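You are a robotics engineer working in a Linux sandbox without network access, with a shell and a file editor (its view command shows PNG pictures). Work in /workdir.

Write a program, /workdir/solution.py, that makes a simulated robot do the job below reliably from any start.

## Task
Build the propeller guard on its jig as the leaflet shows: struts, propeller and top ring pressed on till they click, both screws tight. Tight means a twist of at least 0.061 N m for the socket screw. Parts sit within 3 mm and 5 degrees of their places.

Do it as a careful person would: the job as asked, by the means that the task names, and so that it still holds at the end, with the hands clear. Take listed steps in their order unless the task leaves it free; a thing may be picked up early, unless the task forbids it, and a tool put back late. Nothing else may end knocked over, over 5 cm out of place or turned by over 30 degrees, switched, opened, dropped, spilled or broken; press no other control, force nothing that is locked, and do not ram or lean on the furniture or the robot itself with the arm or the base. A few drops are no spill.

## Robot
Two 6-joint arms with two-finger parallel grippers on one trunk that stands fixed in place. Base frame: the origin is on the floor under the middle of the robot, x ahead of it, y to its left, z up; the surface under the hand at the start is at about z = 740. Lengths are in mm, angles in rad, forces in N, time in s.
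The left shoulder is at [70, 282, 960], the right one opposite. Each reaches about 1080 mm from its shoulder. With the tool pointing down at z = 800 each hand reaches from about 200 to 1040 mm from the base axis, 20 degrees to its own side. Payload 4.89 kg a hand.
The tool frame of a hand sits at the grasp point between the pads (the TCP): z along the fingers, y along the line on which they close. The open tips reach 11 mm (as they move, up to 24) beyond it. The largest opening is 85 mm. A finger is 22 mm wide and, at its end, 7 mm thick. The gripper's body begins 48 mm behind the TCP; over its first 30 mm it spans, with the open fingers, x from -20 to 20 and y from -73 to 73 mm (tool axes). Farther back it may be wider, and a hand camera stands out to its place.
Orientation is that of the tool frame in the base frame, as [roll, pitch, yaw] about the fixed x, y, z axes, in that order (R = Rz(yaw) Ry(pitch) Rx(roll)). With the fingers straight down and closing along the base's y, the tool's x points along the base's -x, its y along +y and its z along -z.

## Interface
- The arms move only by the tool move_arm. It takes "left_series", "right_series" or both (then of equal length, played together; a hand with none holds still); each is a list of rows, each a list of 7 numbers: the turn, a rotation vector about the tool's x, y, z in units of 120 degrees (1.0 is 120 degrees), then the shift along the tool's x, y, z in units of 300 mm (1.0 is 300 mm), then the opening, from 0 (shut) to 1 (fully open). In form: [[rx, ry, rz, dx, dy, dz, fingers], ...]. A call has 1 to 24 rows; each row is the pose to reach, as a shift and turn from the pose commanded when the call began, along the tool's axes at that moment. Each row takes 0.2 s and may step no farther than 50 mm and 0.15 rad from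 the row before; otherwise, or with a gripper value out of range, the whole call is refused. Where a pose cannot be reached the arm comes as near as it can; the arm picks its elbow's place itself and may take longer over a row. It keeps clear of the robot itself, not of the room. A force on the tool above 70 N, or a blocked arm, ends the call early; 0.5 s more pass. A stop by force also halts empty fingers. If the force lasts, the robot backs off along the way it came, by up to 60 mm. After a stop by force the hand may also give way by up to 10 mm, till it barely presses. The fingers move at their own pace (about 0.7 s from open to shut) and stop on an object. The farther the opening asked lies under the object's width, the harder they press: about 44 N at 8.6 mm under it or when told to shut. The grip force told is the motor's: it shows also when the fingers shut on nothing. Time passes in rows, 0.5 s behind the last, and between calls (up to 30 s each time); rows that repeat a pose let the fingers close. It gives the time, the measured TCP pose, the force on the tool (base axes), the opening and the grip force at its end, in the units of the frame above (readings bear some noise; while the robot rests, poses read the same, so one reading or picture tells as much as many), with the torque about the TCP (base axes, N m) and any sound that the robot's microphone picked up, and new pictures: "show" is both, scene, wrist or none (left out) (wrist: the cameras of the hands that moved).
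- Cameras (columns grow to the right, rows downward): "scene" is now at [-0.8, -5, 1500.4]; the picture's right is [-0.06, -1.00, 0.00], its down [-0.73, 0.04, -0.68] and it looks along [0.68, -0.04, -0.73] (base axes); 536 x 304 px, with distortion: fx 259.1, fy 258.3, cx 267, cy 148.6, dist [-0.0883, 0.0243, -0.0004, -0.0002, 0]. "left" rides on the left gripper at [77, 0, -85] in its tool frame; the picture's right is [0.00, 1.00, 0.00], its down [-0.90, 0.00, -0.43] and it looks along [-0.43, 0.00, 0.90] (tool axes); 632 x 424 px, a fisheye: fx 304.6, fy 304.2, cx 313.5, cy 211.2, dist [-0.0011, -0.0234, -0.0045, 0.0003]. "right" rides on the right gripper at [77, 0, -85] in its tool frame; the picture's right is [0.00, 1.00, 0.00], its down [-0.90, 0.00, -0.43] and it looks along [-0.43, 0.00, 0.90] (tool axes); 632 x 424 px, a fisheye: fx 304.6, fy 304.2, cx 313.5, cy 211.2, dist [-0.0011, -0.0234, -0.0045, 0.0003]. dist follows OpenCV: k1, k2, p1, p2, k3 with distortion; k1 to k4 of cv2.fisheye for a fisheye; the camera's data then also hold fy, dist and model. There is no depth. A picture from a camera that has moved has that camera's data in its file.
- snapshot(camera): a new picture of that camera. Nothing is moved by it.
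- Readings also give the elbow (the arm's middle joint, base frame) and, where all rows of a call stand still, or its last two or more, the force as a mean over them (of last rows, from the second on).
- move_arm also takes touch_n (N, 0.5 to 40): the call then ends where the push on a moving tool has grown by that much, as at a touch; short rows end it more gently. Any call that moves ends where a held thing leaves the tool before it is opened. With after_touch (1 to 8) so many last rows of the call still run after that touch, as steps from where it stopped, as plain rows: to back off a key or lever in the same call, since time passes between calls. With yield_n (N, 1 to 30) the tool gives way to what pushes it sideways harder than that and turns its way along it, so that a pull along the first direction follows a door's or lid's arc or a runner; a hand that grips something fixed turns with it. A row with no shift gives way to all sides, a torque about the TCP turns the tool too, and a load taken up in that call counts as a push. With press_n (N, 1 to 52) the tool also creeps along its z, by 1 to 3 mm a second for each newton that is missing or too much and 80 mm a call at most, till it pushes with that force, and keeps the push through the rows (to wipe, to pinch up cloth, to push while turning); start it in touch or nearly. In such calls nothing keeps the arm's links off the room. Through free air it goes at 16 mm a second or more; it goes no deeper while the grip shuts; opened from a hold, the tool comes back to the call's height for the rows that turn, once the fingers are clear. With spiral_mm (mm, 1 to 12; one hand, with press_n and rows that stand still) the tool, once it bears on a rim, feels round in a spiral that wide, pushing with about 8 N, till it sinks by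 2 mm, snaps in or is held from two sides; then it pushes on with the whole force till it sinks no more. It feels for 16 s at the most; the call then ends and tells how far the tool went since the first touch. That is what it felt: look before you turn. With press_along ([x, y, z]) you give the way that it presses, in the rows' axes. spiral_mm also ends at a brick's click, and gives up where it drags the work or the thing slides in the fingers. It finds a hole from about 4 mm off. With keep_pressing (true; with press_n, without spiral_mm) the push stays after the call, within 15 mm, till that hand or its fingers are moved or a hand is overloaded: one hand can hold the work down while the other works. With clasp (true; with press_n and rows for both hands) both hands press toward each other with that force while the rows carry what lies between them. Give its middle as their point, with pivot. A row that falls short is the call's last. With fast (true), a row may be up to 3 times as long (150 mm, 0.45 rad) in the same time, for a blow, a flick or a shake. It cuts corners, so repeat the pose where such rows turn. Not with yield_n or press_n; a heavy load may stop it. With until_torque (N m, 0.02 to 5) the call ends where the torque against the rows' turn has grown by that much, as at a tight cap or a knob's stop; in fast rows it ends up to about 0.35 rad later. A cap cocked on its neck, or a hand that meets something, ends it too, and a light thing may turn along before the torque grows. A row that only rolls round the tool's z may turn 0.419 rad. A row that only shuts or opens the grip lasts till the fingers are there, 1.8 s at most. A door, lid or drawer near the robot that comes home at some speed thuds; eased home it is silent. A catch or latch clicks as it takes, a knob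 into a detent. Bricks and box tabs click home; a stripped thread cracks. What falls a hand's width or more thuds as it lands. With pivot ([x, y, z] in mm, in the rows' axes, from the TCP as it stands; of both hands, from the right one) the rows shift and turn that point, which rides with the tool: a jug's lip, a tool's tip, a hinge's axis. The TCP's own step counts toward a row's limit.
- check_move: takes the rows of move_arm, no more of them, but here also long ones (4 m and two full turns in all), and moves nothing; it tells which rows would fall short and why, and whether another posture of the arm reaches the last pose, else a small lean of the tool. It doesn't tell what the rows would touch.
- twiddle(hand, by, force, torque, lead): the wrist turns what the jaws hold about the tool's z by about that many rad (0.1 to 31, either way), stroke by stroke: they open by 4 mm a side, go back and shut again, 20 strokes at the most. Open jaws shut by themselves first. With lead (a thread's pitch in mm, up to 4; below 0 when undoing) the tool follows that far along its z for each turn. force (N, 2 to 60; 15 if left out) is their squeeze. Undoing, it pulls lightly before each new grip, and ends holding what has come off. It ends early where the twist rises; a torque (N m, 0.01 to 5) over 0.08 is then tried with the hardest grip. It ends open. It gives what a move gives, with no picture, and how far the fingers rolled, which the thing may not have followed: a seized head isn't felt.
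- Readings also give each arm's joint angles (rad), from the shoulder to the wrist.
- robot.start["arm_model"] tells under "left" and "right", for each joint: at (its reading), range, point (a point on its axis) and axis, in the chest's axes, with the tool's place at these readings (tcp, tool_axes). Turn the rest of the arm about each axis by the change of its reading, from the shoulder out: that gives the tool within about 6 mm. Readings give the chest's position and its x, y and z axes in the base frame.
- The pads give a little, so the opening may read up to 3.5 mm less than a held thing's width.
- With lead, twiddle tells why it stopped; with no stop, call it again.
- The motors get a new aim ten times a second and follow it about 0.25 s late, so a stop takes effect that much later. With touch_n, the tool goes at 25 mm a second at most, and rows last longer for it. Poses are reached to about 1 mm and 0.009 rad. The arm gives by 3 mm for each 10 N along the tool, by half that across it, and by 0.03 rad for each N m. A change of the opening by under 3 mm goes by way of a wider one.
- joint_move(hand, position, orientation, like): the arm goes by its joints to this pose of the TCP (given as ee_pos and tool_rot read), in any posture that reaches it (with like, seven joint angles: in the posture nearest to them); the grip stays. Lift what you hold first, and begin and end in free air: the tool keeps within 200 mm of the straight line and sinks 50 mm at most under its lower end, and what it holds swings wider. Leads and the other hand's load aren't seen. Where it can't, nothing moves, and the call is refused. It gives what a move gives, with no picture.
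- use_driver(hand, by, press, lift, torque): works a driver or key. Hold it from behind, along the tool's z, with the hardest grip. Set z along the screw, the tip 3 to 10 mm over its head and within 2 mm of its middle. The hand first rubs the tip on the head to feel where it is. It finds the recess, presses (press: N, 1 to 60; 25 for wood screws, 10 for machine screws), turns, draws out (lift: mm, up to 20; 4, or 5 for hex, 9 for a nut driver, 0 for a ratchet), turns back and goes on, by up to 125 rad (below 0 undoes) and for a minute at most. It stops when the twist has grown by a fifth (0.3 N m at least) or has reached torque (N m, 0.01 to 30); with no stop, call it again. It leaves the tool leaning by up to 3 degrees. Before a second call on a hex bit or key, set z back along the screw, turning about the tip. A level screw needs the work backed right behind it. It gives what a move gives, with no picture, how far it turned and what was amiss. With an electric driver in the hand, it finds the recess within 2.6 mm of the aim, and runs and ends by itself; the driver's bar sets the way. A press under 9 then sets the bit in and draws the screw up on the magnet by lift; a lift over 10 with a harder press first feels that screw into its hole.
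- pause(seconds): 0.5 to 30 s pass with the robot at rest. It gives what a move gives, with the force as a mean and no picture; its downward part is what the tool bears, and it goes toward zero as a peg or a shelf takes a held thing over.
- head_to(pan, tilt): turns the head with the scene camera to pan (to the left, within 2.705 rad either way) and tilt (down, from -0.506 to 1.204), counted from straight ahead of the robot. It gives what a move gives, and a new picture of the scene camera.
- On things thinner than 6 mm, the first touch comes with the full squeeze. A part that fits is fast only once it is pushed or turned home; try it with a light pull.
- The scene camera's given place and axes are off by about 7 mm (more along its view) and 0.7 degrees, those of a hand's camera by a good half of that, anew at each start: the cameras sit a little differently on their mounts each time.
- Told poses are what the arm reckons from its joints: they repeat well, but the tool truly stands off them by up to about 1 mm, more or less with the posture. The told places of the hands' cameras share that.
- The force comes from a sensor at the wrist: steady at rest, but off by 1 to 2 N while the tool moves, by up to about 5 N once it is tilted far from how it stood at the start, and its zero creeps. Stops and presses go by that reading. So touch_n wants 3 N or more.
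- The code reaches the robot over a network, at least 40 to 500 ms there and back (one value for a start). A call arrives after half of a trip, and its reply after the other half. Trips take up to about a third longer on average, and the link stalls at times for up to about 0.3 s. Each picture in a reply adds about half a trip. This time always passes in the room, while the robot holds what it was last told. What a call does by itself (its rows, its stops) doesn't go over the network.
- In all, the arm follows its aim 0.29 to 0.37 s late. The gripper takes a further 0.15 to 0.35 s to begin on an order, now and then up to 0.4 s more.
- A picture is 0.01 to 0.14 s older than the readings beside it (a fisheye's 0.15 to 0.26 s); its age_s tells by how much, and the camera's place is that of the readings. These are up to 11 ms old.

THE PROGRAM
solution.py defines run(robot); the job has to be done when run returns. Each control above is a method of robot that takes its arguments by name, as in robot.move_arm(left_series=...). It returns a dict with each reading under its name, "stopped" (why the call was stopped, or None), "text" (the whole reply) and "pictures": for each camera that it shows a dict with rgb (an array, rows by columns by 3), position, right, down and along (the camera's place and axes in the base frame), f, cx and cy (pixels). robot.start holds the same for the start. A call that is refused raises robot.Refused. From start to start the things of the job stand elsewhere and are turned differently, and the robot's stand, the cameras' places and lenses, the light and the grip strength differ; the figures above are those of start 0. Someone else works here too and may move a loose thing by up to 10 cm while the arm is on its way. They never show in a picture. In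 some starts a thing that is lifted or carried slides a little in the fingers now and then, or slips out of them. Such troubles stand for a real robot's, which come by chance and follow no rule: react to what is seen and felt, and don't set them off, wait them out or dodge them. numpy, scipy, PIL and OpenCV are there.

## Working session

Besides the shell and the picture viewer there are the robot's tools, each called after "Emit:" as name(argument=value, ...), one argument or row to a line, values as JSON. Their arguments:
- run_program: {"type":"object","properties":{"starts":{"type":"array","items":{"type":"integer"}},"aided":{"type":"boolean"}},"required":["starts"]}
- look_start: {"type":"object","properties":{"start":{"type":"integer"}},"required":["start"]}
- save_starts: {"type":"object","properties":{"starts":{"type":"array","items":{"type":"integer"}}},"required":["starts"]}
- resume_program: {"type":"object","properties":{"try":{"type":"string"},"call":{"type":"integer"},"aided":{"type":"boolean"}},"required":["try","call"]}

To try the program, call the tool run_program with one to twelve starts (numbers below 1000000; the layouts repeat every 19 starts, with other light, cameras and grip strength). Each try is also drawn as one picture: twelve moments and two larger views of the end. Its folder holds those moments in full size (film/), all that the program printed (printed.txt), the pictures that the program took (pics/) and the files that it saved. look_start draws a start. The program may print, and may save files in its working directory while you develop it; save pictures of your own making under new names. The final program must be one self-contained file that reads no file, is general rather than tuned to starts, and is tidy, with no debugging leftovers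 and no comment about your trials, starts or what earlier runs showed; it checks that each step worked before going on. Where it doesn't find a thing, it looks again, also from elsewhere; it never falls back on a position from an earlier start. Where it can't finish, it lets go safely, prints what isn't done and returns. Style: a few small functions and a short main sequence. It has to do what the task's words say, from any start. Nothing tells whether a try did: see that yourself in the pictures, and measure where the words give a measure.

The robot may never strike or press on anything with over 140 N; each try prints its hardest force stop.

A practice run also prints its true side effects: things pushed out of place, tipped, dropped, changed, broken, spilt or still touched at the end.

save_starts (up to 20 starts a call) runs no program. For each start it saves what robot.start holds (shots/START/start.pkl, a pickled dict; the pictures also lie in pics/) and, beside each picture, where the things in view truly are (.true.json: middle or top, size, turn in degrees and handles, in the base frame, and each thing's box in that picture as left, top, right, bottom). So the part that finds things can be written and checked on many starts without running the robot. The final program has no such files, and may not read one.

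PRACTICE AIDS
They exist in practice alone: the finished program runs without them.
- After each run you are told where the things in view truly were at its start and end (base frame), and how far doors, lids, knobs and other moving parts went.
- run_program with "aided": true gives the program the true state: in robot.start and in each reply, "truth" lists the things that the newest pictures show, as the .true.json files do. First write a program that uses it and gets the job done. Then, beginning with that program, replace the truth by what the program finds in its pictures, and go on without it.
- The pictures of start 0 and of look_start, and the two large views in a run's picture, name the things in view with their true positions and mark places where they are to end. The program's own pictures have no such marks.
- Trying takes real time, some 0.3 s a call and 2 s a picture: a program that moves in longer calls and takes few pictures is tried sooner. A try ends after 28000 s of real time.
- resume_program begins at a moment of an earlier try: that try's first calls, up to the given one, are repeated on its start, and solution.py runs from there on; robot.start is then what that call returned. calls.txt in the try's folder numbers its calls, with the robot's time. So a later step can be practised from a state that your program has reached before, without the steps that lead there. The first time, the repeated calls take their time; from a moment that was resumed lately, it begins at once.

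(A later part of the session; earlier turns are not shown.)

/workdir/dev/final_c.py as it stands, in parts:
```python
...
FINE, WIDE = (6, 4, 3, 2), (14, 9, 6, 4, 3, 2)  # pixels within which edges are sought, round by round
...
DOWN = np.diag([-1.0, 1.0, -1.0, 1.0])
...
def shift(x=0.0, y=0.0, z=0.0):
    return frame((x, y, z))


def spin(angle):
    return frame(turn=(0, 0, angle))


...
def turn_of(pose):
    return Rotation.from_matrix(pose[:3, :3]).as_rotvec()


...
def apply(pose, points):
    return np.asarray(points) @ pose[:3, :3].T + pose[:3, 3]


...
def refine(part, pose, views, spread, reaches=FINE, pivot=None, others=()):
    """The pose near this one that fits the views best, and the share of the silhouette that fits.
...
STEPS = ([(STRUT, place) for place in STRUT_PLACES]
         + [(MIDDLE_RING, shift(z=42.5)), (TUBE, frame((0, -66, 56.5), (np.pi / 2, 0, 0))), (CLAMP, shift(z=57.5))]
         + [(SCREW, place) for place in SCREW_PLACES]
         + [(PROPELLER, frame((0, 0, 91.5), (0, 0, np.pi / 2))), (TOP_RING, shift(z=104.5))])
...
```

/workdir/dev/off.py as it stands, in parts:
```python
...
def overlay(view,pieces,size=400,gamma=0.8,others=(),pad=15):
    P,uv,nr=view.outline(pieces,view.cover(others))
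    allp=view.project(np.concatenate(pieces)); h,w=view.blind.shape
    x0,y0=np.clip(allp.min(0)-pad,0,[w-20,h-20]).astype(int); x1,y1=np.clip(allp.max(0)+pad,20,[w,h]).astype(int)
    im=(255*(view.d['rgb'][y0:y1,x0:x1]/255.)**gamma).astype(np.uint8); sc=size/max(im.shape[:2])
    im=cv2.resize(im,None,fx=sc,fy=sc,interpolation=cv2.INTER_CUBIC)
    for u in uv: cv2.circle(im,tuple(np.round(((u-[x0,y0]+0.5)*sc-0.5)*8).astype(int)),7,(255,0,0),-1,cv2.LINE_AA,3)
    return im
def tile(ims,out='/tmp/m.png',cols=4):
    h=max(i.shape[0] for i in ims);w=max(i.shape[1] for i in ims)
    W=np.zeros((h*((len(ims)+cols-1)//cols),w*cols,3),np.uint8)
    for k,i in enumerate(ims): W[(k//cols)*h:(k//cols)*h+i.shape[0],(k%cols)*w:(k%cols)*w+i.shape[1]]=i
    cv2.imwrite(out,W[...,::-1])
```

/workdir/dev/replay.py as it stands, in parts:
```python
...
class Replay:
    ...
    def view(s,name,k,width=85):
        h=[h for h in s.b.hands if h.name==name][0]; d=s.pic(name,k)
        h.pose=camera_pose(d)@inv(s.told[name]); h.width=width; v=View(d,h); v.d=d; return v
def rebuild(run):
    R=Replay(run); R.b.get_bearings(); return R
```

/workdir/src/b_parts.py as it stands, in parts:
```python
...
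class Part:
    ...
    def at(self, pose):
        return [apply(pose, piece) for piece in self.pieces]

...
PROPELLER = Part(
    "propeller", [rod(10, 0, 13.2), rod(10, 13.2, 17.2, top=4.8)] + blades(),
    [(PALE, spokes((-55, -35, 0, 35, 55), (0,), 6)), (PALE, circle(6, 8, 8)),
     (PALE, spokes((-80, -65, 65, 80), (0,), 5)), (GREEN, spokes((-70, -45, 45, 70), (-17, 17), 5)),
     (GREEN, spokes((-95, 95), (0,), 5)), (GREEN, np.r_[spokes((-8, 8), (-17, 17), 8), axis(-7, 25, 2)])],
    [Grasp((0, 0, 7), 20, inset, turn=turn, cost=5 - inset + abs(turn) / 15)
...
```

```bash
cd /workdir && cat src/c_sight.py
```

```text
# ---------------------------------------------------------------- pictures

def ramp(values, low, high):
    return np.clip((values - low) / (high - low), 0, 1)


def colour_classes(rgb):
    """How much each pixel belongs to each class, judged against the green of the table in the same picture."""
    red, green, blue = np.log(cv2.GaussianBlur(rgb.astype(np.float32), (0, 0), 0.8) + 8).transpose(2, 0, 1)
    hues = np.dstack([red - green, blue - green, green])
    bright = hues[green > np.log(60)]
    table = np.median(bright[bright[:, :2].sum(1) < np.percentile(bright[:, :2].sum(1), 15)], 0)
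    table = np.median(bright[norm(bright[:, :2] - table[:2], axis=1) < 0.06], 0)
    red, blue, light = (hues - table).transpose(2, 0, 1)
    thing, warm = ramp(np.hypot(red, blue), 0.045, 0.12), ramp(red - blue, 0.2, 0.35)
    dark = ramp(-light, 0.3, 0.55)
    plain, teal = thing * (1 - warm), ramp(-red, 0.03, 0.15)
    metal = plain * (1 - cv2.dilate(cv2.blur(teal, (3, 3)), np.ones((9, 9))))
    grey = ramp(-light, 0.12, 0.28) * ramp(light, -0.95, -0.75)
    red = ramp(red, 0.5, 0.9) * ramp(blue, -0.3, -0.1)
    classes = [1 - thing, thing, metal, plain * dark, plain * grey, plain * (1 - dark), warm * (1 - red), teal, red]
    return np.dstack(classes).astype(np.float16)


def contrast(slopes, _=None):
    """Strength of colour edges; a change toward green or away from it counts most."""
    return norm(slopes, axis=-1) + 2 * np.abs(slopes @ (-0.5, 1, -0.5))


def brightening(slopes, _):
    return slopes @ (0.6, 0.6, 0.3)


def hue_change(slopes, colours):
    """Strength of colour edges that hardly heeds shadows."""
    along = (colours + 8) / norm(colours + 8, axis=-1, keepdims=True)
    light = (slopes * along).sum(-1, keepdims=True)
    return 0.2 * np.abs(light[..., 0]) + 6 * norm(slopes - light * along, axis=-1)


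def camera_pose(picture):
    pose = shift(*picture["position"])
    pose[:3, :3] = Rotation.from_matrix(np.c_[picture["right"], picture["down"], picture["along"]]).as_matrix()
    return pose


class View:
    """A picture with its camera. `blind` marks the pixels that show only the fingers or the rim of the lens."""

    def __init__(self, picture, hand=None):
        self.fisheye, self.distortion = picture["model"] == "fisheye", np.array(picture["dist"])
        self.focal, self.centre = np.array([picture["f"], picture["fy"]]), np.array([picture["cx"], picture["cy"]])
        self.image = cv2.GaussianBlur(picture["rgb"].astype(np.float32), (0, 0), 0.7)
        self.colours, self.grain = colour_classes(picture["rgb"]), np.median(contrast(np.diff(self.image[::4], axis=1)))
        self.blind, self.trust = np.zeros(self.image.shape[:2], np.uint8), np.ones(self.image.shape[:2], np.float16)
        self.pose = hand.pose @ hand.mount if hand else camera_pose(picture)
        self.number = len(LOG) - 1  #dbg
        if hand:
            self.tool = hand.pose
            self.blind = self.cover([apply(hand.pose, b) for b in hand_boxes(hand.width, hand.width)])[::2, ::2].copy()
            self.blind[norm(np.indices(self.blind.shape)[::-1].transpose(1, 2, 0) - self.centre, axis=2) > 305] = 1

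    def pixels(self, local):
        """Pixels of points given in the camera's frame."""
        radius = np.hypot(local[:, 0], local[:, 1]) + 1e-9
        angle = np.minimum(np.arctan2(radius, local[:, 2]), 1.4)
        ray, terms = (angle, self.distortion) if self.fisheye else (np.tan(angle), self.distortion[:2])
        scale = ray * np.polyval([*terms[::-1], 1], ray * ray) / radius
        return local[:, :2] * scale[:, None] * self.focal + self.centre

    def project(self, points):
        return self.pixels(apply(inv(self.pose), points))

    def index(self, pixels):
        """Rows and columns of these pixels, and which of them show the scene."""
        exact = np.rint(pixels).astype(int)
        column, row = np.clip(exact, 3, np.array(self.blind.shape[::-1]) - 4).T
        return row, column, (column == exact[:, 0]) & (row == exact[:, 1]) & (self.blind[row, column] == 0)

    def brightness(self, points):
        return np.median(self.image[self.index(self.project(points))[:2]]) + 1

    def contours(self, pieces):
        """Points along the contour of each convex piece, a few pixels apart."""
        to_camera = inv(self.pose)
        for piece in pieces:
            local = apply(to_camera, piece)
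            if local[:, 2].min() > 3:
                hull = cv2.convexHull((300 * local[:, :2] / local[:, 2:]).astype(np.float32), returnPoints=False)[:, 0]
                corners, pixels = piece[hull], self.pixels(local[hull])
                counts = np.maximum(norm(np.roll(pixels, -1, 0) - pixels, axis=1) // 4, 1).astype(int)
                steps = np.repeat((np.roll(corners, -1, 0) - corners) / counts[:, None], counts, 0)
                yield corners[0] + np.cumsum(steps, 0)

    def cover(self, pieces):
        """Mask of the pieces, at twice the size of the picture."""
        mask = np.zeros(np.array(self.blind.shape) * 2, np.uint8)
        for contour in self.contours(pieces):
            cv2.fillPoly(mask, [np.rint(self.project(contour) * 16 + 4).astype(np.int32)], 1, shift=3)
        return mask

    def without(self, things):
        """A copy in which these known things, given as (colour, pieces), count as free room.
        What they hide is better judged from other views."""
        view = copy(self)
        view.colours, view.trust = self.colours.copy(), self.trust.copy()
        for colour, pieces in things:
            cover = self.cover(pieces)
            if colour != WARM:
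                view.trust[cover[::2, ::2] > 0] = 0.1
            mask = cv2.dilate(cover, np.ones((11, 11), np.uint8))[::2, ::2] > 0
            here, known = view.colours[mask], self.colours[mask, colour, None]
            here[:, DARK:] *= 1 - 0.6 * known
            here[:, ANY:DARK] *= 1 - known if colour == WARM else 0.3
            here[:, GREEN] = np.maximum(here[:, GREEN], known[:, 0])
            view.colours[mask] = here
        return view

    def outline(self, pieces, clutter):
        """Points on the free silhouette of the pieces, with their pixels and outward normals."""
        contours = list(self.contours(pieces)) or [np.zeros((2, 3))]
        starts, ends = np.concatenate(contours), np.concatenate([np.roll(c, -1, 0) for c in contours])
        points, along = (starts + ends) / 2, self.project(ends) - self.project(starts)
        pixels, lengths = self.project(points), norm(along, axis=1)
        normals = along[:, ::-1] * (1, -1) / (lengths[:, None] + 1e-9)
        mask, keep = self.cover(pieces) | clutter, np.diff(np.cumsum(np.minimum(lengths, 2)) // 2, prepend=0) > 0
        for distance in (1.2, 2.5):
            keep &= self.index(pixels + distance * normals)[2]
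            column, row = np.clip(np.rint(2 * (pixels + distance * normals) + 0.5).astype(int), 0,
                                  np.array(mask.shape[::-1]) - 1).T
            keep &= mask[row, column] == 0
        return points[keep], pixels[keep], normals[keep]

    def edges(self, pixels, normals, reach, measure):
        """How far along each normal the strongest near edge lies, and whether there is one."""
        steps = np.arange(-reach - 1, reach + 1.01, 0.5)
        spots = (pixels[:, None] + normals[:, None] * steps[:, None]).astype(np.float32)
        profile = cv2.remap(self.image, spots[..., 0], spots[..., 1], cv2.INTER_LINEAR, borderMode=cv2.BORDER_REPLICATE)
        slope, steps = measure(profile[:, 2:] - profile[:, :-2], profile[:, 1:-1]), steps[2:-2]
        before, here, after = slope[:, :-2], slope[:, 1:-1], slope[:, 2:]
        peaks = (here >= before) & (here >= after) & (here > 3 + 1.5 * self.grain)
        strength = np.where(peaks, here * np.exp(-(steps / reach) ** 2 / 2), 0)
        best = np.arange(len(pixels)), strength.argmax(1)
        fine = (before - after)[best] / np.minimum((before - 2 * here + after)[best], -1e-6)
        return steps[best[1]] + 0.25 * np.clip(fine, -1, 1), strength[best] > 0


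def fit_edges(part, views, poses, spread, reaches, others=()):
    """Finds the parameters for which the part's silhouette lies on edges in the views. `poses(x)` gives the pose of
    the part and of each camera. Returns the parameters and, for each view, the share of the silhouette that fits."""
    x, clutter = np.zeros(len(spread)), [view.cover(others) for view in views]
    for reach in reaches:
        pose, cameras = poses(x)
        matches, counts = [], []
        in_shadow = part.face or part.fallen and tilt_of(pose) > 1
        measure = brightening if part.dark else hue_change if in_shadow else contrast
        pieces = part.face if part.face and tilt_of(pose) < 0.3 else part.pieces
        for view, camera, mask in zip(views, cameras, clutter):
            points, pixels, normals = view.outline([apply(view.pose @ inv(camera) @ pose, p) for p in pieces], mask)
            points = apply(camera @ inv(view.pose), points)
            offsets, found = view.edges(pixels, normals, reach, measure) if len(points) else ([], np.zeros(0, bool))
            pixels = pixels + normals * np.c_[offsets]
            matches.append((apply(inv(pose), points[found]), pixels[found], normals[found]))
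            counts.append(max(len(points), 12))

        def misfits(x):
            pose, cameras = poses(x)
            return [((view.pixels(apply(inv(camera) @ pose, points)) - pixels) * normals).sum(1)
                    for view, camera, (points, pixels, normals) in zip(views, cameras, matches)]

        for _ in range(4):
            misfit = np.concatenate(misfits(x))
            slopes = np.stack([np.concatenate(misfits(x + 1e-3 * step)) - misfit for step in np.diag(spread)], 1) / 1e-3
            weighted = slopes.T / (1 + (misfit / max(reach / 5, 0.5)) ** 2)
            x = x - spread * np.linalg.solve(weighted @ slopes + np.eye(len(x)), weighted @ misfit + x / spread)
    return x, [np.sum(np.abs(misfit) < 0.8) / count for misfit, count in zip(misfits(x), counts)]


def refine(part, pose, views, spread, reaches=FINE, pivot=None, others=()):
    """The pose near this one that fits the views best, and the share of the silhouette that fits.
    `spread` is the doubt in shift and turn about the pivot; each camera may be off a little, too."""
    if part is SCREW and tilt_of(pose) > 1:
        return match_screw(pose, views)
    pivot = shift(*apply(pose, part.middle)) if pivot is None else pivot
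    cameras, local = [view.pose for view in views], inv(pivot) @ pose

    def poses(x):
        return pivot @ frame(x[:3], x[3:6]) @ local, [shift(*d) @ c for d, c in zip(x[6:].reshape(-1, 3), cameras)]

    play = 0.15 if len(views) > 1 else 1e-3
    x, shares = fit_edges(part, views, poses, np.r_[spread, [play] * 3 * len(views)], reaches, others)
    return poses(x)[0], np.mean(shares)


def colours_at(views, points):
    """Colour classes at these points; near views count more. A thing has to show in most views, free room in some."""
    total = np.zeros((len(points), RED + 1), np.float32)
    weights, count = np.full(len(points), 1e-3, np.float32), np.float32(0)
    for view in views:
        local = apply(inv(view.pose), points).astype(np.float32)
        row, column, seen = view.index(view.pixels(local))
        weight = seen * view.trust[row, column] * (1e5 / (local * local).sum(1)) ** 2
        total += view.colours[row, column] * weight[:, None]
        weights, count = weights + weight, count + seen
    means, proof = total / weights[:, None], np.minimum(count / (1 + (len(views) > 2)), 1)
    return np.c_[np.minimum(1.5 * means[:, GREEN], 1), means[:, ANY:] ** 2 * proof[:, None]]


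def match_screw(pose, views):
    """A lying screw shows only as a blob of metal: finds the place and heading at which its shape fits that best."""
    for step, span in ((2.0, np.pi), (0.7, 0.3), (0.3, 0.15)):
        pivot = shift(*apply(pose, SCREW.middle))
        steps = np.arange(-4, 5) * step
        changes = np.array(list(product(steps, steps, np.linspace(-span, span, 21))))
        turns, score = Rotation.from_euler("z", changes[:, 2:]).as_matrix(), 1.0
        for metal, points in SCREW_BLOB:
            points = apply(inv(pivot) @ rolled_level(pose), points[:, [0, 2, 1]])
            spots = points @ turns.swapaxes(1, 2) + (pivot[:3, 3] + changes * (1, 1, 0))[:, None]
            seen = colours_at(views, spots.reshape(-1, 3))[:, METAL].reshape(len(changes), -1).mean(1)
            score = score * (seen if metal else 1 - seen)
        x, y, yaw = changes[score.argmax()] if step > 1 else changes[score >= 0.97 * score.max()].mean(0)
        pose = pivot @ shift(x, y) @ spin(yaw) @ inv(pivot) @ pose
    return pose, score.max()


def swing_key(pose, views):
    """The key's pose, swung about its handle to where its golden shaft shows best."""
    poses = [pose @ frame((0, 0, 95), (angle, 0, 0)) @ shift(z=-95) for angle in np.arange(0, 2 * np.pi, 0.03)]
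    shafts = np.concatenate([apply(pose, spokes((-2, 0, 2), (0,), z)) for pose in poses for z in range(0, 80, 4)])
    return poses[colours_at(views, shafts)[:, WARM].reshape(len(poses), -1).sum(1).argmax()]


def right_side_up(pose, views):
    """The propeller's pose, or that turned over about its blades: overturned, its hub shows the dark bore."""
    upright, overturned = sorted((pose, pose @ frame((0, 0, 10), (np.pi, 0, 0))), key=tilt_of)
    bore, rim = (apply(overturned, circle(radius, 0, 8)) for radius in (1, 6.5))
    note("bore", np.array([view.brightness(bore) / view.brightness(rim) for view in views]))  #dbg
    return overturned if np.median([view.brightness(bore) / view.brightness(rim) for view in views]) < 0.65 else upright


def over_bore(pose, views):
    """The key's pose in its holder, shifted to where the views show the dark bore of the empty holder."""
    steps = np.arange(-6, 6.1, 0.5)
    spots = apply(pose, spokes(steps, steps, 37))
    light = sum(view.image[view.index(view.project(spots))[:2]].mean(1) for view in views)
    dark = light < 0.5 * np.median(light)
    note("holder", spots[dark, :2].mean(0) - pose[:2, 3], dark.sum())  #dbg
    return shift(*spots[dark, :2].mean(0) - pose[:2, 3]) @ pose if 0 < dark.sum() < 150 else pose


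def cradle_outward(pose, views):
    """The middle ring's pose, or that turned by half: whichever has the black cradle on its rim in the right place."""
    foot, lead = apply(pose, spokes((-9, -3, 3, 9), (-104, -101, -98, 98, 101, 104), 3)), 0.0
    for view in views:
        row, column, seen = view.index(view.project(foot))
        blue = np.log(view.image[row, column, 2] + 5).reshape(4, 2, 3).mean((0, 2))
        lead += seen.all() * (blue[1] - blue[0])
    note("cradle", lead) #dbg
    return pose if lead > 0 else pose @ spin(np.pi)


class Area:
    """A rectangle of the table as several views show it, in which parts can be searched for."""

    def __init__(self, views, low, high, cell):
        self.views, self.cell, self.layers = views, cell, {}
        self.grid = np.stack(np.meshgrid(*[np.arange(a, b, cell) for a, b in zip(low, high)], indexing="ij"), 2)

    def layer(self, height):
        level = round(height / 4) * 4
        if level not in self.layers:
            flat = self.grid.reshape(-1, 2)
            colours = colours_at(self.views, np.c_[flat, np.full(len(flat), TABLE + level)])
            self.layers[level] = np.ascontiguousarray(255.9 * colours.T, np.uint8).reshape(-1, *self.grid.shape[:2])
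        return self.layers[level]

    def scores(self, part, pose):
        """Likeness of the part, turned and raised as in this pose, over each cell."""
        rows, columns = self.grid.shape[:2]
        score = np.ones((rows, columns), np.float32)
        for colour, points in part.marks:
            total = np.zeros_like(score)
            for x, y, z in apply(pose, points):
                i, j = round(x / self.cell), round(y / self.cell)
                if abs(i) < rows and abs(j) < columns:
                    total[max(-i, 0):rows - max(i, 0), max(-j, 0):columns - max(j, 0)] += \
                        self.layer(z)[colour, max(i, 0):rows + min(i, 0), max(j, 0):columns + min(j, 0)]
            score *= total / (255 * len(points))
        return score ** (1 / 3) * 0.9 + cv2.GaussianBlur(score, (0, 0), 1.5) ** (1 / 3) * 0.1

    def search(self, part, count=1, rests=None, taken=False):
        """The likeliest places of the part on the table, but for the cells that are taken: for each one, its likeness
        and the poses worth a closer fit."""
        poses = []
        for rest in rests or part.rests:
            span = 2 * np.pi / (part.turns if tilt_of(rest) < 1 else 1)
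            steps = 1 if span < 0.3 else int(span * part.radius / (2.5 * self.cell)) + 1
            poses.append([spin(yaw) @ rest for yaw in np.arange(steps) * span / steps])
        best, which = np.zeros((2, len(poses), *self.grid.shape[:2]), np.float32)
        for r, turned in enumerate(poses):
            for k, pose in enumerate(turned):
                score = self.scores(part, pose)
                which[r][score > best[r]] = k
                np.maximum(best[r], score, out=best[r])
        best *= np.logical_not(taken)
        for _ in range(count):
            top, spot = best.max(), self.grid[np.unravel_index(best.argmax(), best.shape)[1:]]
            near = norm(self.grid - spot, axis=2) < 25
            cells = [np.unravel_index((scores * near).argmax(), near.shape) for scores in best]
            yield top, [shift(*self.grid[cell], TABLE) @ poses[r][int(which[r][cell])]
                        for r, cell in enumerate(cells) if best[r][cell] >= 0.85 * top]
            best[:, near] = 0

    def rummage(self, part, count, fixtures, skyline):
        """As `search`, but for a part that may lie in any way and on anything: the best of many guesses are varied.
        It is hardly to be found within the fixtures or high over the skyline; both are maps of heights."""
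        levels = np.arange(-4, 172, 4)
        volume = np.stack([self.layer(z) for z in levels], 3) / np.float32(255)
        volume[ANY:] *= np.where(levels < (fixtures + 8 * (fixtures > 0))[..., None], 0.2, 1).astype(np.float32)
        volume[ANY:, [0, -1]] = volume[ANY:, :, [0, -1]] = volume[ANY:, ..., [0, -1]] = 0
        borne = (levels < cv2.dilate(skyline, np.ones((13, 13)))[..., None] + 18).ravel()
        origin, pitch = np.r_[self.grid[0, 0], TABLE - 4], np.r_[self.cell, self.cell, 4]
        random = np.random.default_rng(0)

        def cells_of(points, matrices, middles):
            spots = matrices @ np.float32(points - part.middle).T + (middles - origin)[..., None]
            cells = np.rint(spots.T / pitch[:, None]).astype(np.int32).swapaxes(0, 1)
            return np.ravel_multi_index(tuple(cells), volume.shape[1:], mode="clip")

        def rate(turns, middles):
            score, matrices = 1.0, turns.as_matrix().astype(np.float32)
            lies = borne[cells_of(np.zeros((1, 3)), matrices, middles)[0]]
            for colour, points in part.marks:
                cells = cells_of(points, matrices, middles)
                score = score * (0.02 + 0.98 * volume[colour].ravel()[cells].mean(0))
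                lies = lies | (borne[cells].any(0) & (colour != GREEN))
            return score ** (1 / 3) * np.where(lies, 1, 0.5)

        def guesses(number):
            rests = Rotation.from_matrix([rest[:3, :3] for rest in part.rests + part.fallen])
            yaw, roll = (Rotation.from_rotvec(random.uniform(0, 2 * np.pi, (number, 1)) * (0, 0, 1)) for _ in range(2))
            lean = Rotation.from_rotvec(random.normal(size=(number, 3)) * random.uniform(0, 0.6, (number, 1)))
            turns = lean * yaw * rests[random.integers(len(rests), size=number)] * roll
            cells = np.searchsorted(odds, random.uniform(0, odds[-1], number))
            spots = np.c_[np.unravel_index(cells, volume.shape[1:])]
            middles = origin + spots * pitch - turns.apply(random.choice(marks, number) - part.middle)
            best = np.argsort(-rate(turns, middles))[:12]
            return np.c_[turns[best].as_rotvec(), middles[best]]

        colour, marks = part.marks[0]
        odds = np.cumsum(volume[colour] ** 3 * gaussian_filter(volume[GREEN], (5, 5, 0)) ** 2, dtype=float)
        poses = np.concatenate([guesses(20000) for _ in range(12)])
        for spread in np.geomspace(6, 0.7, 14):
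            steps = random.normal(0, spread, (len(poses), 60, 6)) * np.linspace(0, 1, 60)[:, None]
            turns = (Rotation.from_rotvec(steps[..., :3].reshape(-1, 3) * 1.5 / part.radius)
                     * Rotation.from_rotvec(np.repeat(poses[:, :3], 60, 0)))
            middles = (poses[:, None, 3:] + steps[..., 3:]).reshape(-1, 3)
            scores = rate(turns, middles).reshape(-1, 60)
            poses = np.c_[turns.as_rotvec(), middles][scores.argmax(1) + 60 * np.arange(len(poses))]
        scores = scores.max(1)
        for _ in range(count):
            best = poses[scores.argmax()]
            yield scores.max(), [frame(best[3:], best[:3]) @ shift(*-part.middle)]
            scores[norm(poses[:, 3:] - best[3:], axis=1) < 15] = 0
```

```bash
cd /workdir && grep -n -i "propeller" runs/056_start1075/printed.txt | head; grep -n "PROPELLER\|loose_turn" src/*.py; cat dev/replay.py; sed -n 1,200p src/b_parts.py | grep -n -A14 "def propeller\|^PROPELLER"; ls runs | tr '\n' ' '
```

```text
src/b_parts.py:62:    loose_turn: float = 0.01
src/b_parts.py:162:    fallen=[lying(19.5, 12, 97)], turns=2, loose_turn=0.05, dark=False)
src/b_parts.py:179:PROPELLER = Part(
src/b_parts.py:189:    turns=2, wobble=0.15, loose_turn=0.1, clicks=True, dark=False)
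src/b_parts.py:193:    [Grasp((101, 0, 8.5), 15.8, 4.7, turn=turn) for turn in (90, 270)], turns=6, loose_turn=0.05, drop=4.0)
src/b_parts.py:215:PROPELLER_ON_EDGE = replace(
src/b_parts.py:216:    PROPELLER, rests=[lying(11, 8.6)],
src/b_parts.py:221:KIT = {MIDDLE_RING: 1, TUBE: 1, CLAMP: 1, KEY: 1, PROPELLER: 1, TOP_RING: 1, STRUT: 6, SCREW: 2}
src/f_bench.py:63:    nudged = [shift(*nudge) @ pose for nudge in 3 * np.r_[np.eye(3), -np.eye(3)] if part in (TUBE, CLAMP, PROPELLER)]
src/f_bench.py:77:    if part is PROPELLER or part is CLAMP and tilt_of(pose) > 2:  # too many other things are as pale
src/f_bench.py:84:    found, least = [], 0.12 if part is PROPELLER else 0.25
src/f_bench.py:98:            pose = right_side_up(pose, views) if part is PROPELLER and abs(pose[2, 2]) > 0.7 else pose
src/f_bench.py:270:        plain = not item.lost and item.rests(part.rests + part.fallen, 0.3 if part is PROPELLER else 0.1)
src/f_bench.py:302:            if part is PROPELLER:
src/f_bench.py:304:                hints += [*area.search(part, 3, part.fallen, taken), *area.search(PROPELLER_ON_EDGE, 3, taken=taken)]
src/g_plan.py:84:        if part is PROPELLER and tilt_of(level) > 0.8 or part is CLAMP and hold.grasp.lean > 90:
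src/g_plan.py:85:            roll, height = ((1.3, 0, 0), 55) if part is PROPELLER else ((0, 0.85, 0), 8)  # let go on edge, it tips over
src/g_plan.py:106:        if part is PROPELLER:  # its round hub can be taken from straight above however it lies
src/h_work.py:64:        firm = (0.2, 0.4, 0.6, 0.002, 0.002, part.loose_turn)
src/h_work.py:146:        hand.go(hand.aim @ shift(z=-20) if self.part is PROPELLER else shift(z=20) @ hand.aim, step=8)
src/z_main.py:10:         + [(PROPELLER, frame((0, 0, 91.5), (0, 0, np.pi / 2))), (TOP_RING, shift(z=104.5))])
"""rebuilds a Bench from the pictures of a final-build run (needs save_starts for that start)"""
from dbg import *
import json, pickle
from PIL import Image
class Replay:
    def __init__(s, run):
        s.dir=f'/workdir/runs/{run}/pics/'; n=run.split('start')[1]
        s.start=pickle.load(open(f'/workdir/shots/{n}/start.pkl','rb'))
        s.b=b=Bench(s); s.told={h.name:h.mount for h in b.hands}
        s.queue={h.name:sorted(int(os.path.basename(f)[:-len(h.name)-6]) for f in glob.glob(s.dir+f'*_{h.name}.json'))[1:] for h in b.hands}
        for h in b.hands:
            h.travel=lambda *a:None; h.park=lambda:None
            h.look=lambda goal=None,h=h: s.view(h.name,s.queue[h.name].pop(0))
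    def pic(s,name,k):
        d=json.load(open(s.dir+'%03d_%s.json'%(k,name))); d['rgb']=np.array(Image.open(s.dir+'%03d_%s.png'%(k,name)).convert('RGB')); return d
    def head_to(s,**k):
        return {'pictures':{'scene':s.pic('scene',sorted(int(os.path.basename(f)[:3]) for f in glob.glob(s.dir+'*_scene.json'))[1])}}
    def view(s,name,k,width=85):
        h=[h for h in s.b.hands if h.name==name][0]; d=s.pic(name,k)
        h.pose=camera_pose(d)@inv(s.told[name]); h.width=width; v=View(d,h); v.d=d; return v
def rebuild(run):
    R=Replay(run); R.b.get_bearings(); return R
179:PROPELLER = Part(
180-    "propeller", [rod(10, 0, 13.2), rod(10, 13.2, 17.2, top=4.8)] + blades(),
181-    [(PALE, spokes((-55, -35, 0, 35, 55), (0,), 6)), (PALE, circle(6, 8, 8)),
182-     (PALE, spokes((-80, -65, 65, 80), (0,), 5)), (GREEN, spokes((-70, -45, 45, 70), (-17, 17), 5)),
183-     (GREEN, spokes((-95, 95), (0,), 5)), (GREEN, np.r_[spokes((-8, 8), (-17, 17), 8), axis(-7, 25, 2)])],
184-    [Grasp((0, 0, 7), 20, inset, turn=turn, cost=5 - inset + abs(turn) / 15)
185-     for inset in (5, 2) for turn in (0, 18, -18)]
186-    + [Grasp((0, 0, 11), 20, 2, turn=turn, cost=8 + abs(turn) / 30, exact=False) for turn in (0, 30, -30, 60, -60, 90)],
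187-    rests=[np.eye(4)] + [frame((0, 0, 12), (roll, 0, 0)) @ shift(z=-7) for roll in (-0.45, 0.45)],
188-    fallen=[lying(10, 8.6), lying(11, 8.6, 143), lying(8.6, 8.6, 180)],
189-    turns=2, wobble=0.15, loose_turn=0.1, clicks=True, dark=False)
190-TOP_RING = Part(
191-    "top ring", BAND + [rod(7.9, 0, 13, x, y) for x, y in HOLES],
192-    [(DARK, circle(101, 1, 24)[np.arange(24) % 4 > 0]), (WARM, circle(101, 10, 6)), (GREEN, BESIDE_BAND)],
193-    [Grasp((101, 0, 8.5), 15.8, 4.7, turn=turn) for turn in (90, 270)], turns=6, loose_turn=0.05, drop=4.0)
002_start0 003_start0 004_start0 005_start0 006_start0 007_start0 008_start0 009_start0 010_start0 011_start0 012_start0 013_start0 014_start0 015_start0 016_start0 018_start16 019_start0 019_start1 019_start11 019_start12 019_start15 019_start17 019_start18 019_start2 019_start3 019_start5 019_start7 019_start8 020_start20 021_start19 021_start21 021_start24 021_start27 021_start31 021_start34 021_start36 022_start20 023_start20 024_start21 025_start21 025_start22 025_start23 026_start21 026_start22 026_start23 027_start21 027_start22 028_start21 028_start23 029_start24 029_start25 029_start38 030_start21 031_start26 032_start1008 032_start1015 033_start46 033_start55 034_start46 035_start46 036_start46 037_start46 038_start46 039_start46 040_start57 040_start60 040_start66 040_start67 040_start68 040_start69 041_start64 041_start70 041_start71 041_start72 041_start73 041_start75 042_start76 042_start79 042_start82 042_start88 042_start90 042_start93 043_start100 043_start102 043_start107 043_start111 043_start95 043_start98 044_start100 045_start100 046_start100 047_start100 048_start100 049_start1026 049_start1029 049_start1031 049_start1034 049_start1038 049_start1043 050_start1046 050_start1047 050_start1051 050_start1054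 050_start1059 050_start1060 052_start100 053_start100 054_start100 055_start100 056_start1066 056_start1074 056_start1075 056_start1077 056_start1080 056_start1082 
```

```bash
cd /workdir && sed -n 235,330p src/h_work.py; cat src/z_main.py; cat dev/off.py
```

```text
                break
    if bench.last_is_loose():
        open_guard(bench, part)
        raise Trouble(f"a {part.name} may have fallen into the guard")
    raise Hopeless(f"no {part.name} can be found and taken")


def clear_guard(bench):
    """After a fall: finds the part, gets it out of the guard, and sees whether the parts there still sit."""
    for item in [item for item in bench.loose if item.lost]:
        found = bench.inspect(bench.handiest(item), item) and len(bench.built) > 6
        for _ in range(TRIES):
            found = found and bench.in_guard(item) and move_aside(bench, item)
    while bench.last_is_loose() and not bench.sits(bench.handiest(bench.built[-1]), bench.built[-1]):
        bench.loose.append(bench.built.pop())
        bench.loose[-1].lost = True


def persist(bench, step, *arguments):
    """Does a step, and does it anew after a mishap."""
    for attempt in range(TRIES):
        try:
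            if attempt:
                recover(bench)
            if any(item.lost for item in bench.loose):
                clear_guard(bench)
            return step(bench, *arguments)
        except (Trouble, bench.robot.Refused) as trouble:
            print("Trying again:", trouble)
            note("TROUBLE", trouble)  #dbg
    raise Hopeless("too many mishaps")


def fit(bench, count):
    """Fits the parts in their order till so many are in, and checks each by its click or by sight."""
    while len(bench.built) <= count:
        part, place = STEPS[len(bench.built) - 1]
        hold = fetch(bench, part, bench.jig @ place)
        try:
            hold.seat()
        finally:
            if hold.clicked():
                hold.hand.hold = None
                bench.build_in(hold)
        if not hold.clicked():
            bench.check(hold)
            bench.build_in(hold)


def make_room(bench):
    """Moves the parts aside that could hardly be taken any more once those before them are built in."""
    for item in [item for item in bench.loose if item.part is not KEY and norm(item.middle() - bench.jig[:3, 3]) < 260]:
        earlier = list(takewhile(lambda step: step[0] is not item.part, STEPS))
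        now = Planner(bench, item).aside()
        later = Planner(bench, item, [Item(part, bench.jig @ place) for part, place in earlier]).aside()
        if now and (not later or later.cost > now.cost + 3) and bench.inspect(now.hand, item):
            move_aside(bench, item, bench.jig @ STEPS[len(earlier)][1])


# ---------------------------------------------------------------- the key and the top ring

def hold_key(bench):
    hold = next((hand.hold for hand in bench.hands if hand.hold), None)
    if hold is None:
        hold = fetch(bench, KEY, bench.holder)
        hold.gauge()
    return hold


def return_key(bench):
    hold = hold_key(bench)
    hold.seat()
    bench.check(hold)
    bench.loose.append(Item(KEY, hold.target))


def draw_out(hand, idle):
    """Takes the twist off the key and lifts it out of the screw's head, with a wiggle so that it does not stick."""
    start = hand.aim @ spin(-0.1)
    for miss in MISSES[1:6] / 2:
        wiggle = [shift(*miss[:2], 1.5 * k) @ start @ spin(0.05 * (-1) ** k) for k in range(8)]
        hand.play([start] + wiggle + [shift(z=12) @ start] * 3)
        note("   out", hand.force - hand.tare, hand.torque - idle)  #dbg
        if hand.load() > -1.8:
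            return
        hand.go(start, step=3)
        start = start @ spin(np.clip(idle - hand.torque, -0.08, 0.08))
    hand.hold = None
    raise Hopeless("the key sticks in the screw")


def turn_key(hold, key, start, end, **options):
    """Turns the key about its shaft under a light push. The angles count from the pose `key`."""
    key = shift(z=(hold.hand.aim @ hold.inside - key)[2, 3]) @ key
    angles = np.r_[np.linspace(start, end, int((end - start) / 0.14) + 2)[1:], end, end]
    return hold.hand.play([key @ spin(-angle) @ inv(hold.inside) for angle in angles], press_n=4, **options)


# ---------------------------------------------------------------- the job

STRUT_PLACES = [shift(x, y, 3.5) for x, y in sorted(HOLES.tolist(), key=lambda hole: hole[1])]
SCREW_PLACES = [shift(29, 0, 56.5), shift(-29, 0, 56.5)]
STEPS = ([(STRUT, place) for place in STRUT_PLACES]
         + [(MIDDLE_RING, shift(z=42.5)), (TUBE, frame((0, -66, 56.5), (np.pi / 2, 0, 0))), (CLAMP, shift(z=57.5))]
         + [(SCREW, place) for place in SCREW_PLACES]
         + [(PROPELLER, frame((0, 0, 91.5), (0, 0, np.pi / 2))), (TOP_RING, shift(z=104.5))])
FITTINGS = [(f"fit the {part.name}", fit, count) for count, (part, _) in enumerate(STEPS, 1)]
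TASKS = [("find the parts", Bench.get_bearings), ("make room", make_room), *FITTINGS[:-2],
         *[("tighten the screw", tighten, place) for place in SCREW_PLACES], ("put the key back", return_key),
         *FITTINGS[-2:], ("press the top ring on", press_top_ring)]


def run(robot):
    bench, tasks = Bench(robot), list(TASKS)
    try:
        while tasks:
            persist(bench, *tasks[0][1:])
            tasks.pop(0)
    except Hopeless as reason:
        print(f"Giving up, as {reason}. Not done:", ", ".join(task[0] for task in tasks))
    with suppress(Trouble, robot.Refused):
        recover(bench)
        bench.use(None)
import sys,os; sys.path.insert(0,'/workdir/dev')
from build import source
from logs import load
from types import SimpleNamespace as NS
open('/tmp/sol_mod.py','w').write(source()); sys.path.insert(0,'/tmp')
from sol_mod import *
def mkview(d,mount=None):
    v=View(d,NS(pose=d['pose'],mount=d['mount'] if mount is None else mount,width=d['width'])); v.d=d; return v
def overlay(view,pieces,size=400,gamma=0.8,others=(),pad=15):
    P,uv,nr=view.outline(pieces,view.cover(others))
    allp=view.project(np.concatenate(pieces)); h,w=view.blind.shape
    x0,y0=np.clip(allp.min(0)-pad,0,[w-20,h-20]).astype(int); x1,y1=np.clip(allp.max(0)+pad,20,[w,h]).astype(int)
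    im=(255*(view.d['rgb'][y0:y1,x0:x1]/255.)**gamma).astype(np.uint8); sc=size/max(im.shape[:2])
    im=cv2.resize(im,None,fx=sc,fy=sc,interpolation=cv2.INTER_CUBIC)
    for u in uv: cv2.circle(im,tuple(np.round(((u-[x0,y0]+0.5)*sc-0.5)*8).astype(int)),7,(255,0,0),-1,cv2.LINE_AA,3)
    return im
def tile(ims,out='/tmp/m.png',cols=4):
    h=max(i.shape[0] for i in ims);w=max(i.shape[1] for i in ims)
    W=np.zeros((h*((len(ims)+cols-1)//cols),w*cols,3),np.uint8)
    for k,i in enumerate(ims): W[(k//cols)*h:(k//cols)*h+i.shape[0],(k%cols)*w:(k%cols)*w+i.shape[1]]=i
    cv2.imwrite(out,W[...,::-1])
```

```bash
cd /workdir/dev && python build.py >/dev/null; ls ../runs/056_start1075/pics | grep png | tail -14; grep -n "^5[0-6][0-9]" ../runs/056_start1075/calls.txt | cut -c1-200 | sed -n 10,60p; sed -n 168,178p ../src/b_parts.py; cat dbg.py | head -40; cat ../src/y_debug.py
```

```text
470_right.png
477_right.png
485_right.png
497_right.png
506_right.png
507_right.png
510_right.png
511_right.png
515_right.png
525_right.png
535_right.png
536_right.png
540_right.png
550_right.png
    + [Grasp((0, 0, 18.5), 8.5, 1, aside=5, exact=False, cost=6),
       Grasp((0, 0, 18.5), 8.5, 2.4, lean=-42, aside=-8.8, exact=False)]
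    + [Grasp((0, 0, z), width, inset - less, lean=lean, aside=aside * side, skew=skew, tip=tip * side, exact=False,
             cost=9 + min(abs(skew), 45) / 15 + tip / 12 + 8 * less)
       for z, width, inset, skews in ((18.5, 8.5, 2.4, (0, 15, -15, 30, -30)), (10.5, 21, 1.8, (90,))) for skew in skews
       for aside, tip, less in ((0, 0, 0), (7, 0, 0), (7, 4, 0.6), (0, 10, 1.2),
                                (-8, 10, 0), (-9, 24, 0), (-9, 40, 0.2))
       for lean in (84, -84) for side in (1, -1)]
    + [Grasp((0, 0, 5), 5, inset, lean=84 * side, aside=aside * side, tip=tip * side, exact=False, cost=12 + tip / 6)
       for inset, aside, tip in ((1.5, -7, 0), (1.2, -8, 10), (0.9, -9, 24)) for side in (1, -1)],
    fallen=[lying(3.5, 10.5, 84)], face=[rod(3.9, 20.8, 21)], turns=24, drop=9.0, dark=False)
from t8 import *
S.note=lambda *a:None; S.log_bench=lambda *a:None; S.log_fit=lambda *a:None
_L={}
def views(run,n):
    if run not in _L: _L.clear(); _L[run]=load(f'/workdir/runs/{run}/log.pkl')
    d=[d for d in load(f'/workdir/runs/{run}/bench.pkl') if d['views'][-1]+1==n][0]
    b,item=restore(d); b.last_grasp=None; return b,item,[mkview(_L[run][k]) for k in d['views']],d['reach']
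def get(run,n):
    b,item,vs,reach=views(run,n); f=b.spot(item,vs,reach); item.pose,item.lost=f.pose,False; b.carve(vs); return b,item
def show(b,item,target):
    t=time.time(); p=Planner(b,item).aside(); print(item.part.name,item.middle().round(),'aside',p and (round(p.cost,1),p.hand.name,p.grasp.point,p.grasp.lean,p.grasp.skew,p.grasp.tip))
    if p:
        h=Hold(b,item,p); pl=Planner(b,item).resting_place(h,target); o=target is not None and Planner(b,item).direct(target,pl)
        print('   place',apply(pl,item.part.middle).round(),np.degrees(tilt_of(pl)).round(),o and (round(o.cost,1),o.hand.name),'t %.1f'%(time.time()-t))
def why(b,item,n=12):
    P_=Planner(b,item); rows=[]
    for g in item.part.grasps:
      for h in b.hands:
        for turn in np.arange(item.part.turns)*2*np.pi/item.part.turns:
            tool=item.pose@spin(turn)@g.tool
            if tilt_of(tool@DOWN)>0.95: continue
            hp=hand_points(g); pts=apply(tool,hp); bad=pts[:,2]<=P_.margins[-1][1][tuple(b.cells(pts).T)]
            po=h.posture(raised(tool,LOW))
            rows.append((bad.sum()+max(po[1]-806,0)+100*(abs(po[2])>2.85),g.point,g.turn,g.lean,g.skew,g.tip,h.name,'lean %.2f'%tilt_of(tool@DOWN),round(h.posture(tool)[1]),np.round(po[1:],1),bad.sum(),(pts[bad].mean(0).round(),hp[bad].mean(0).round()) if bad.any() else ''))
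    for r in sorted(rows,key=lambda r:r[0])[:n]: print(*r[1:])


import pickle, time  #dbg
np.set_printoptions(precision=2, suppress=True, linewidth=200)  #dbg
LOG, TAG = [], [""]  #dbg
def note(*a):  #dbg
    with open("notes.txt", "a") as f: print("[%d]" % len(LOG), *[np.round(x, 2) if isinstance(x, (float, np.floating)) else x for x in a], file=f)  #dbg
def log_view(hand):  #dbg
    d = dict(hand.reply["pictures"][hand.name], pose=hand.pose, mount=hand.mount, side=hand.name, width=hand.width, tag=TAG[0], truth=hand.reply.get("truth"), time=hand.reply["time"], joints=hand.reply[hand.name + "_joint angles"])  #dbg
    LOG.append(1)  #dbg
    with open("log.pkl", "ab") as f: pickle.dump(d, f)  #dbg
def log_fit(what, item, views, *a):  #dbg
    if what != "identify": note(what, item.part.name, item.middle().round(1), *a)  #dbg
    with open("fits.pkl", "ab") as f: pickle.dump((what, item.part.name, item.pose, [getattr(v, "number", None) for v in views], a), f)  #dbg
def log_bench(b, item, views, reach):  #dbg
    pack = lambda i: (i.part.name, i.pose, i.lost, i is item)  #dbg
    d = dict(jig=b.jig, heights=b.heights.astype(np.float16), table=b.table, grid0=b.grid[0, 0], loose=[pack(i) for i in b.loose], built=[pack(i) for i in b.built], views=[v.number for v in views], reach=reach)  #dbg
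    if reach > 20 or not item.rests(item.part.rests):  #dbg
        with open("bench.pkl", "ab") as f: pickle.dump(d, f)  #dbg
```

```bash
cd /workdir/dev && cat > /tmp/x.py <<'E'
from replay import *
R=rebuild('056_start1075'); b=R.b
it=[i for i in b.loose if i.part is PROPELLER][0]
print(it.pose[:3,3], np.degrees(turn_of(it.pose)))
v0=R.view('right',515,width=40)
pose,share=refine(PROPELLER,it.pose,[v0],(1,1,.3,.004,.004,.02),WIDE); print('take',pose[:3,3],np.degrees(turn_of(pose)),share)
tgt=b.jig@STEPS[-2][1]; it.pose=pose
print('tool at take',np.degrees(turn_of(inv(pose)@v0.tool)))
v=R.view('right',525,width=18.5)
print('tool over guard', (inv(tgt)@v.tool)[:3,3], np.degrees(turn_of(inv(tgt)@v.tool@DOWN)), np.degrees(turn_of(inv(tgt@spin(np.pi))@v.tool@DOWN)))
g=PROPELLER.grasps[0]
ims=[]
for g in PROPELLER.grasps[:3]:
  start=v.tool@inv(g.tool); pivot=v.tool@shift(*apply(inv(g.tool),g.point))
  print(g.turn)
  for yaw in np.arange(-0.24,0.25,0.06):
    p,s=refine(PROPELLER,start@spin(yaw),[v],(0.2,.4,.6,.002,.002,.1),pivot=pivot)
    print('  %.2f -> %.3f share %.2f'%(yaw,turn_of(inv(start)@p)[2],s),(inv(start)@p)[:3,3])
    if g.turn==0 and abs(yaw)<0.13: ims.append(overlay(v,PROPELLER.at(p),size=500))
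tile(ims,cols=3)
E
python - < /tmp/x.py
```

```text
[ 577.35 -527.49  740.07] [  1.1    1.79 114.75]
take [ 577.06 -527.59  740.44] [  1.06   1.7  114.67] 0.8333333333333334
tool at take [177.81  -0.09  -0.27]
tool over guard [-0.5  -0.94 48.9 ] [ -0.05  -0.39 179.66] [-0.25  0.03 -0.34]
0
  -0.24 -> -0.256 share 0.10 [-0.11 -0.18 -0.83]
  -0.18 -> -0.129 share 0.17 [-0.03  0.57  0.02]
  -0.12 -> -0.109 share 0.63 [-0.4  -0.12 -0.46]
  -0.06 -> -0.109 share 0.62 [-0.41 -0.11 -0.59]
  0.00 -> -0.019 share 0.11 [-0.03 -0.88 -0.35]
  0.06 -> 0.053 share 0.08 [-0.07  0.05 -0.55]
  0.12 -> 0.130 share 0.06 [-0.08  0.2  -0.47]
  0.18 -> 0.183 share 0.09 [-0.02  0.24 -0.46]
  0.24 -> 0.255 share 0.08 [ 0.01 -0.2   0.16]
18
  -0.24 -> -0.242 share 0.10 [ 0.05 -0.19 -0.15]
  -0.18 -> -0.186 share 0.12 [ 0.   -0.29 -0.64]
  -0.12 -> -0.119 share 0.08 [ 0.01 -0.3  -0.68]
  -0.06 -> -0.082 share 0.09 [ 0.11 -0.47 -0.76]
  0.00 -> -0.002 share 0.12 [-0.09  0.29  0.23]
  0.06 -> 0.040 share 0.08 [ 0.02 -0.06  0.18]
  0.12 -> 0.120 share 0.08 [ 0.   -0.39 -0.85]
  0.18 -> 0.205 share 0.64 [-0.36 -0.24 -0.6 ]
  0.24 -> 0.206 share 0.63 [-0.36 -0.23 -0.54]
-18
  -0.24 -> -0.241 share 0.08 [ 0.    0.33 -0.57]
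  -0.18 -> -0.175 share 0.08 [ 0.02  0.29 -0.3 ]
  -0.12 -> -0.117 share 0.07 [-0.03  0.18 -0.37]
  -0.06 -> -0.054 share 0.08 [-0.05 -0.21  0.2 ]
  0.00 -> -0.003 share 0.07 [ 0.   -0.08  0.18]
  0.06 -> 0.074 share 0.13 [ 0.06  0.55 -0.82]
  0.12 -> 0.117 share 0.09 [ 0.05  0.49 -0.57]
  0.18 -> 0.204 share 0.15 [ 0.04  0.42 -0.79]
  0.24 -> 0.257 share 0.15 [-0.06  0.23 -0.63]
```

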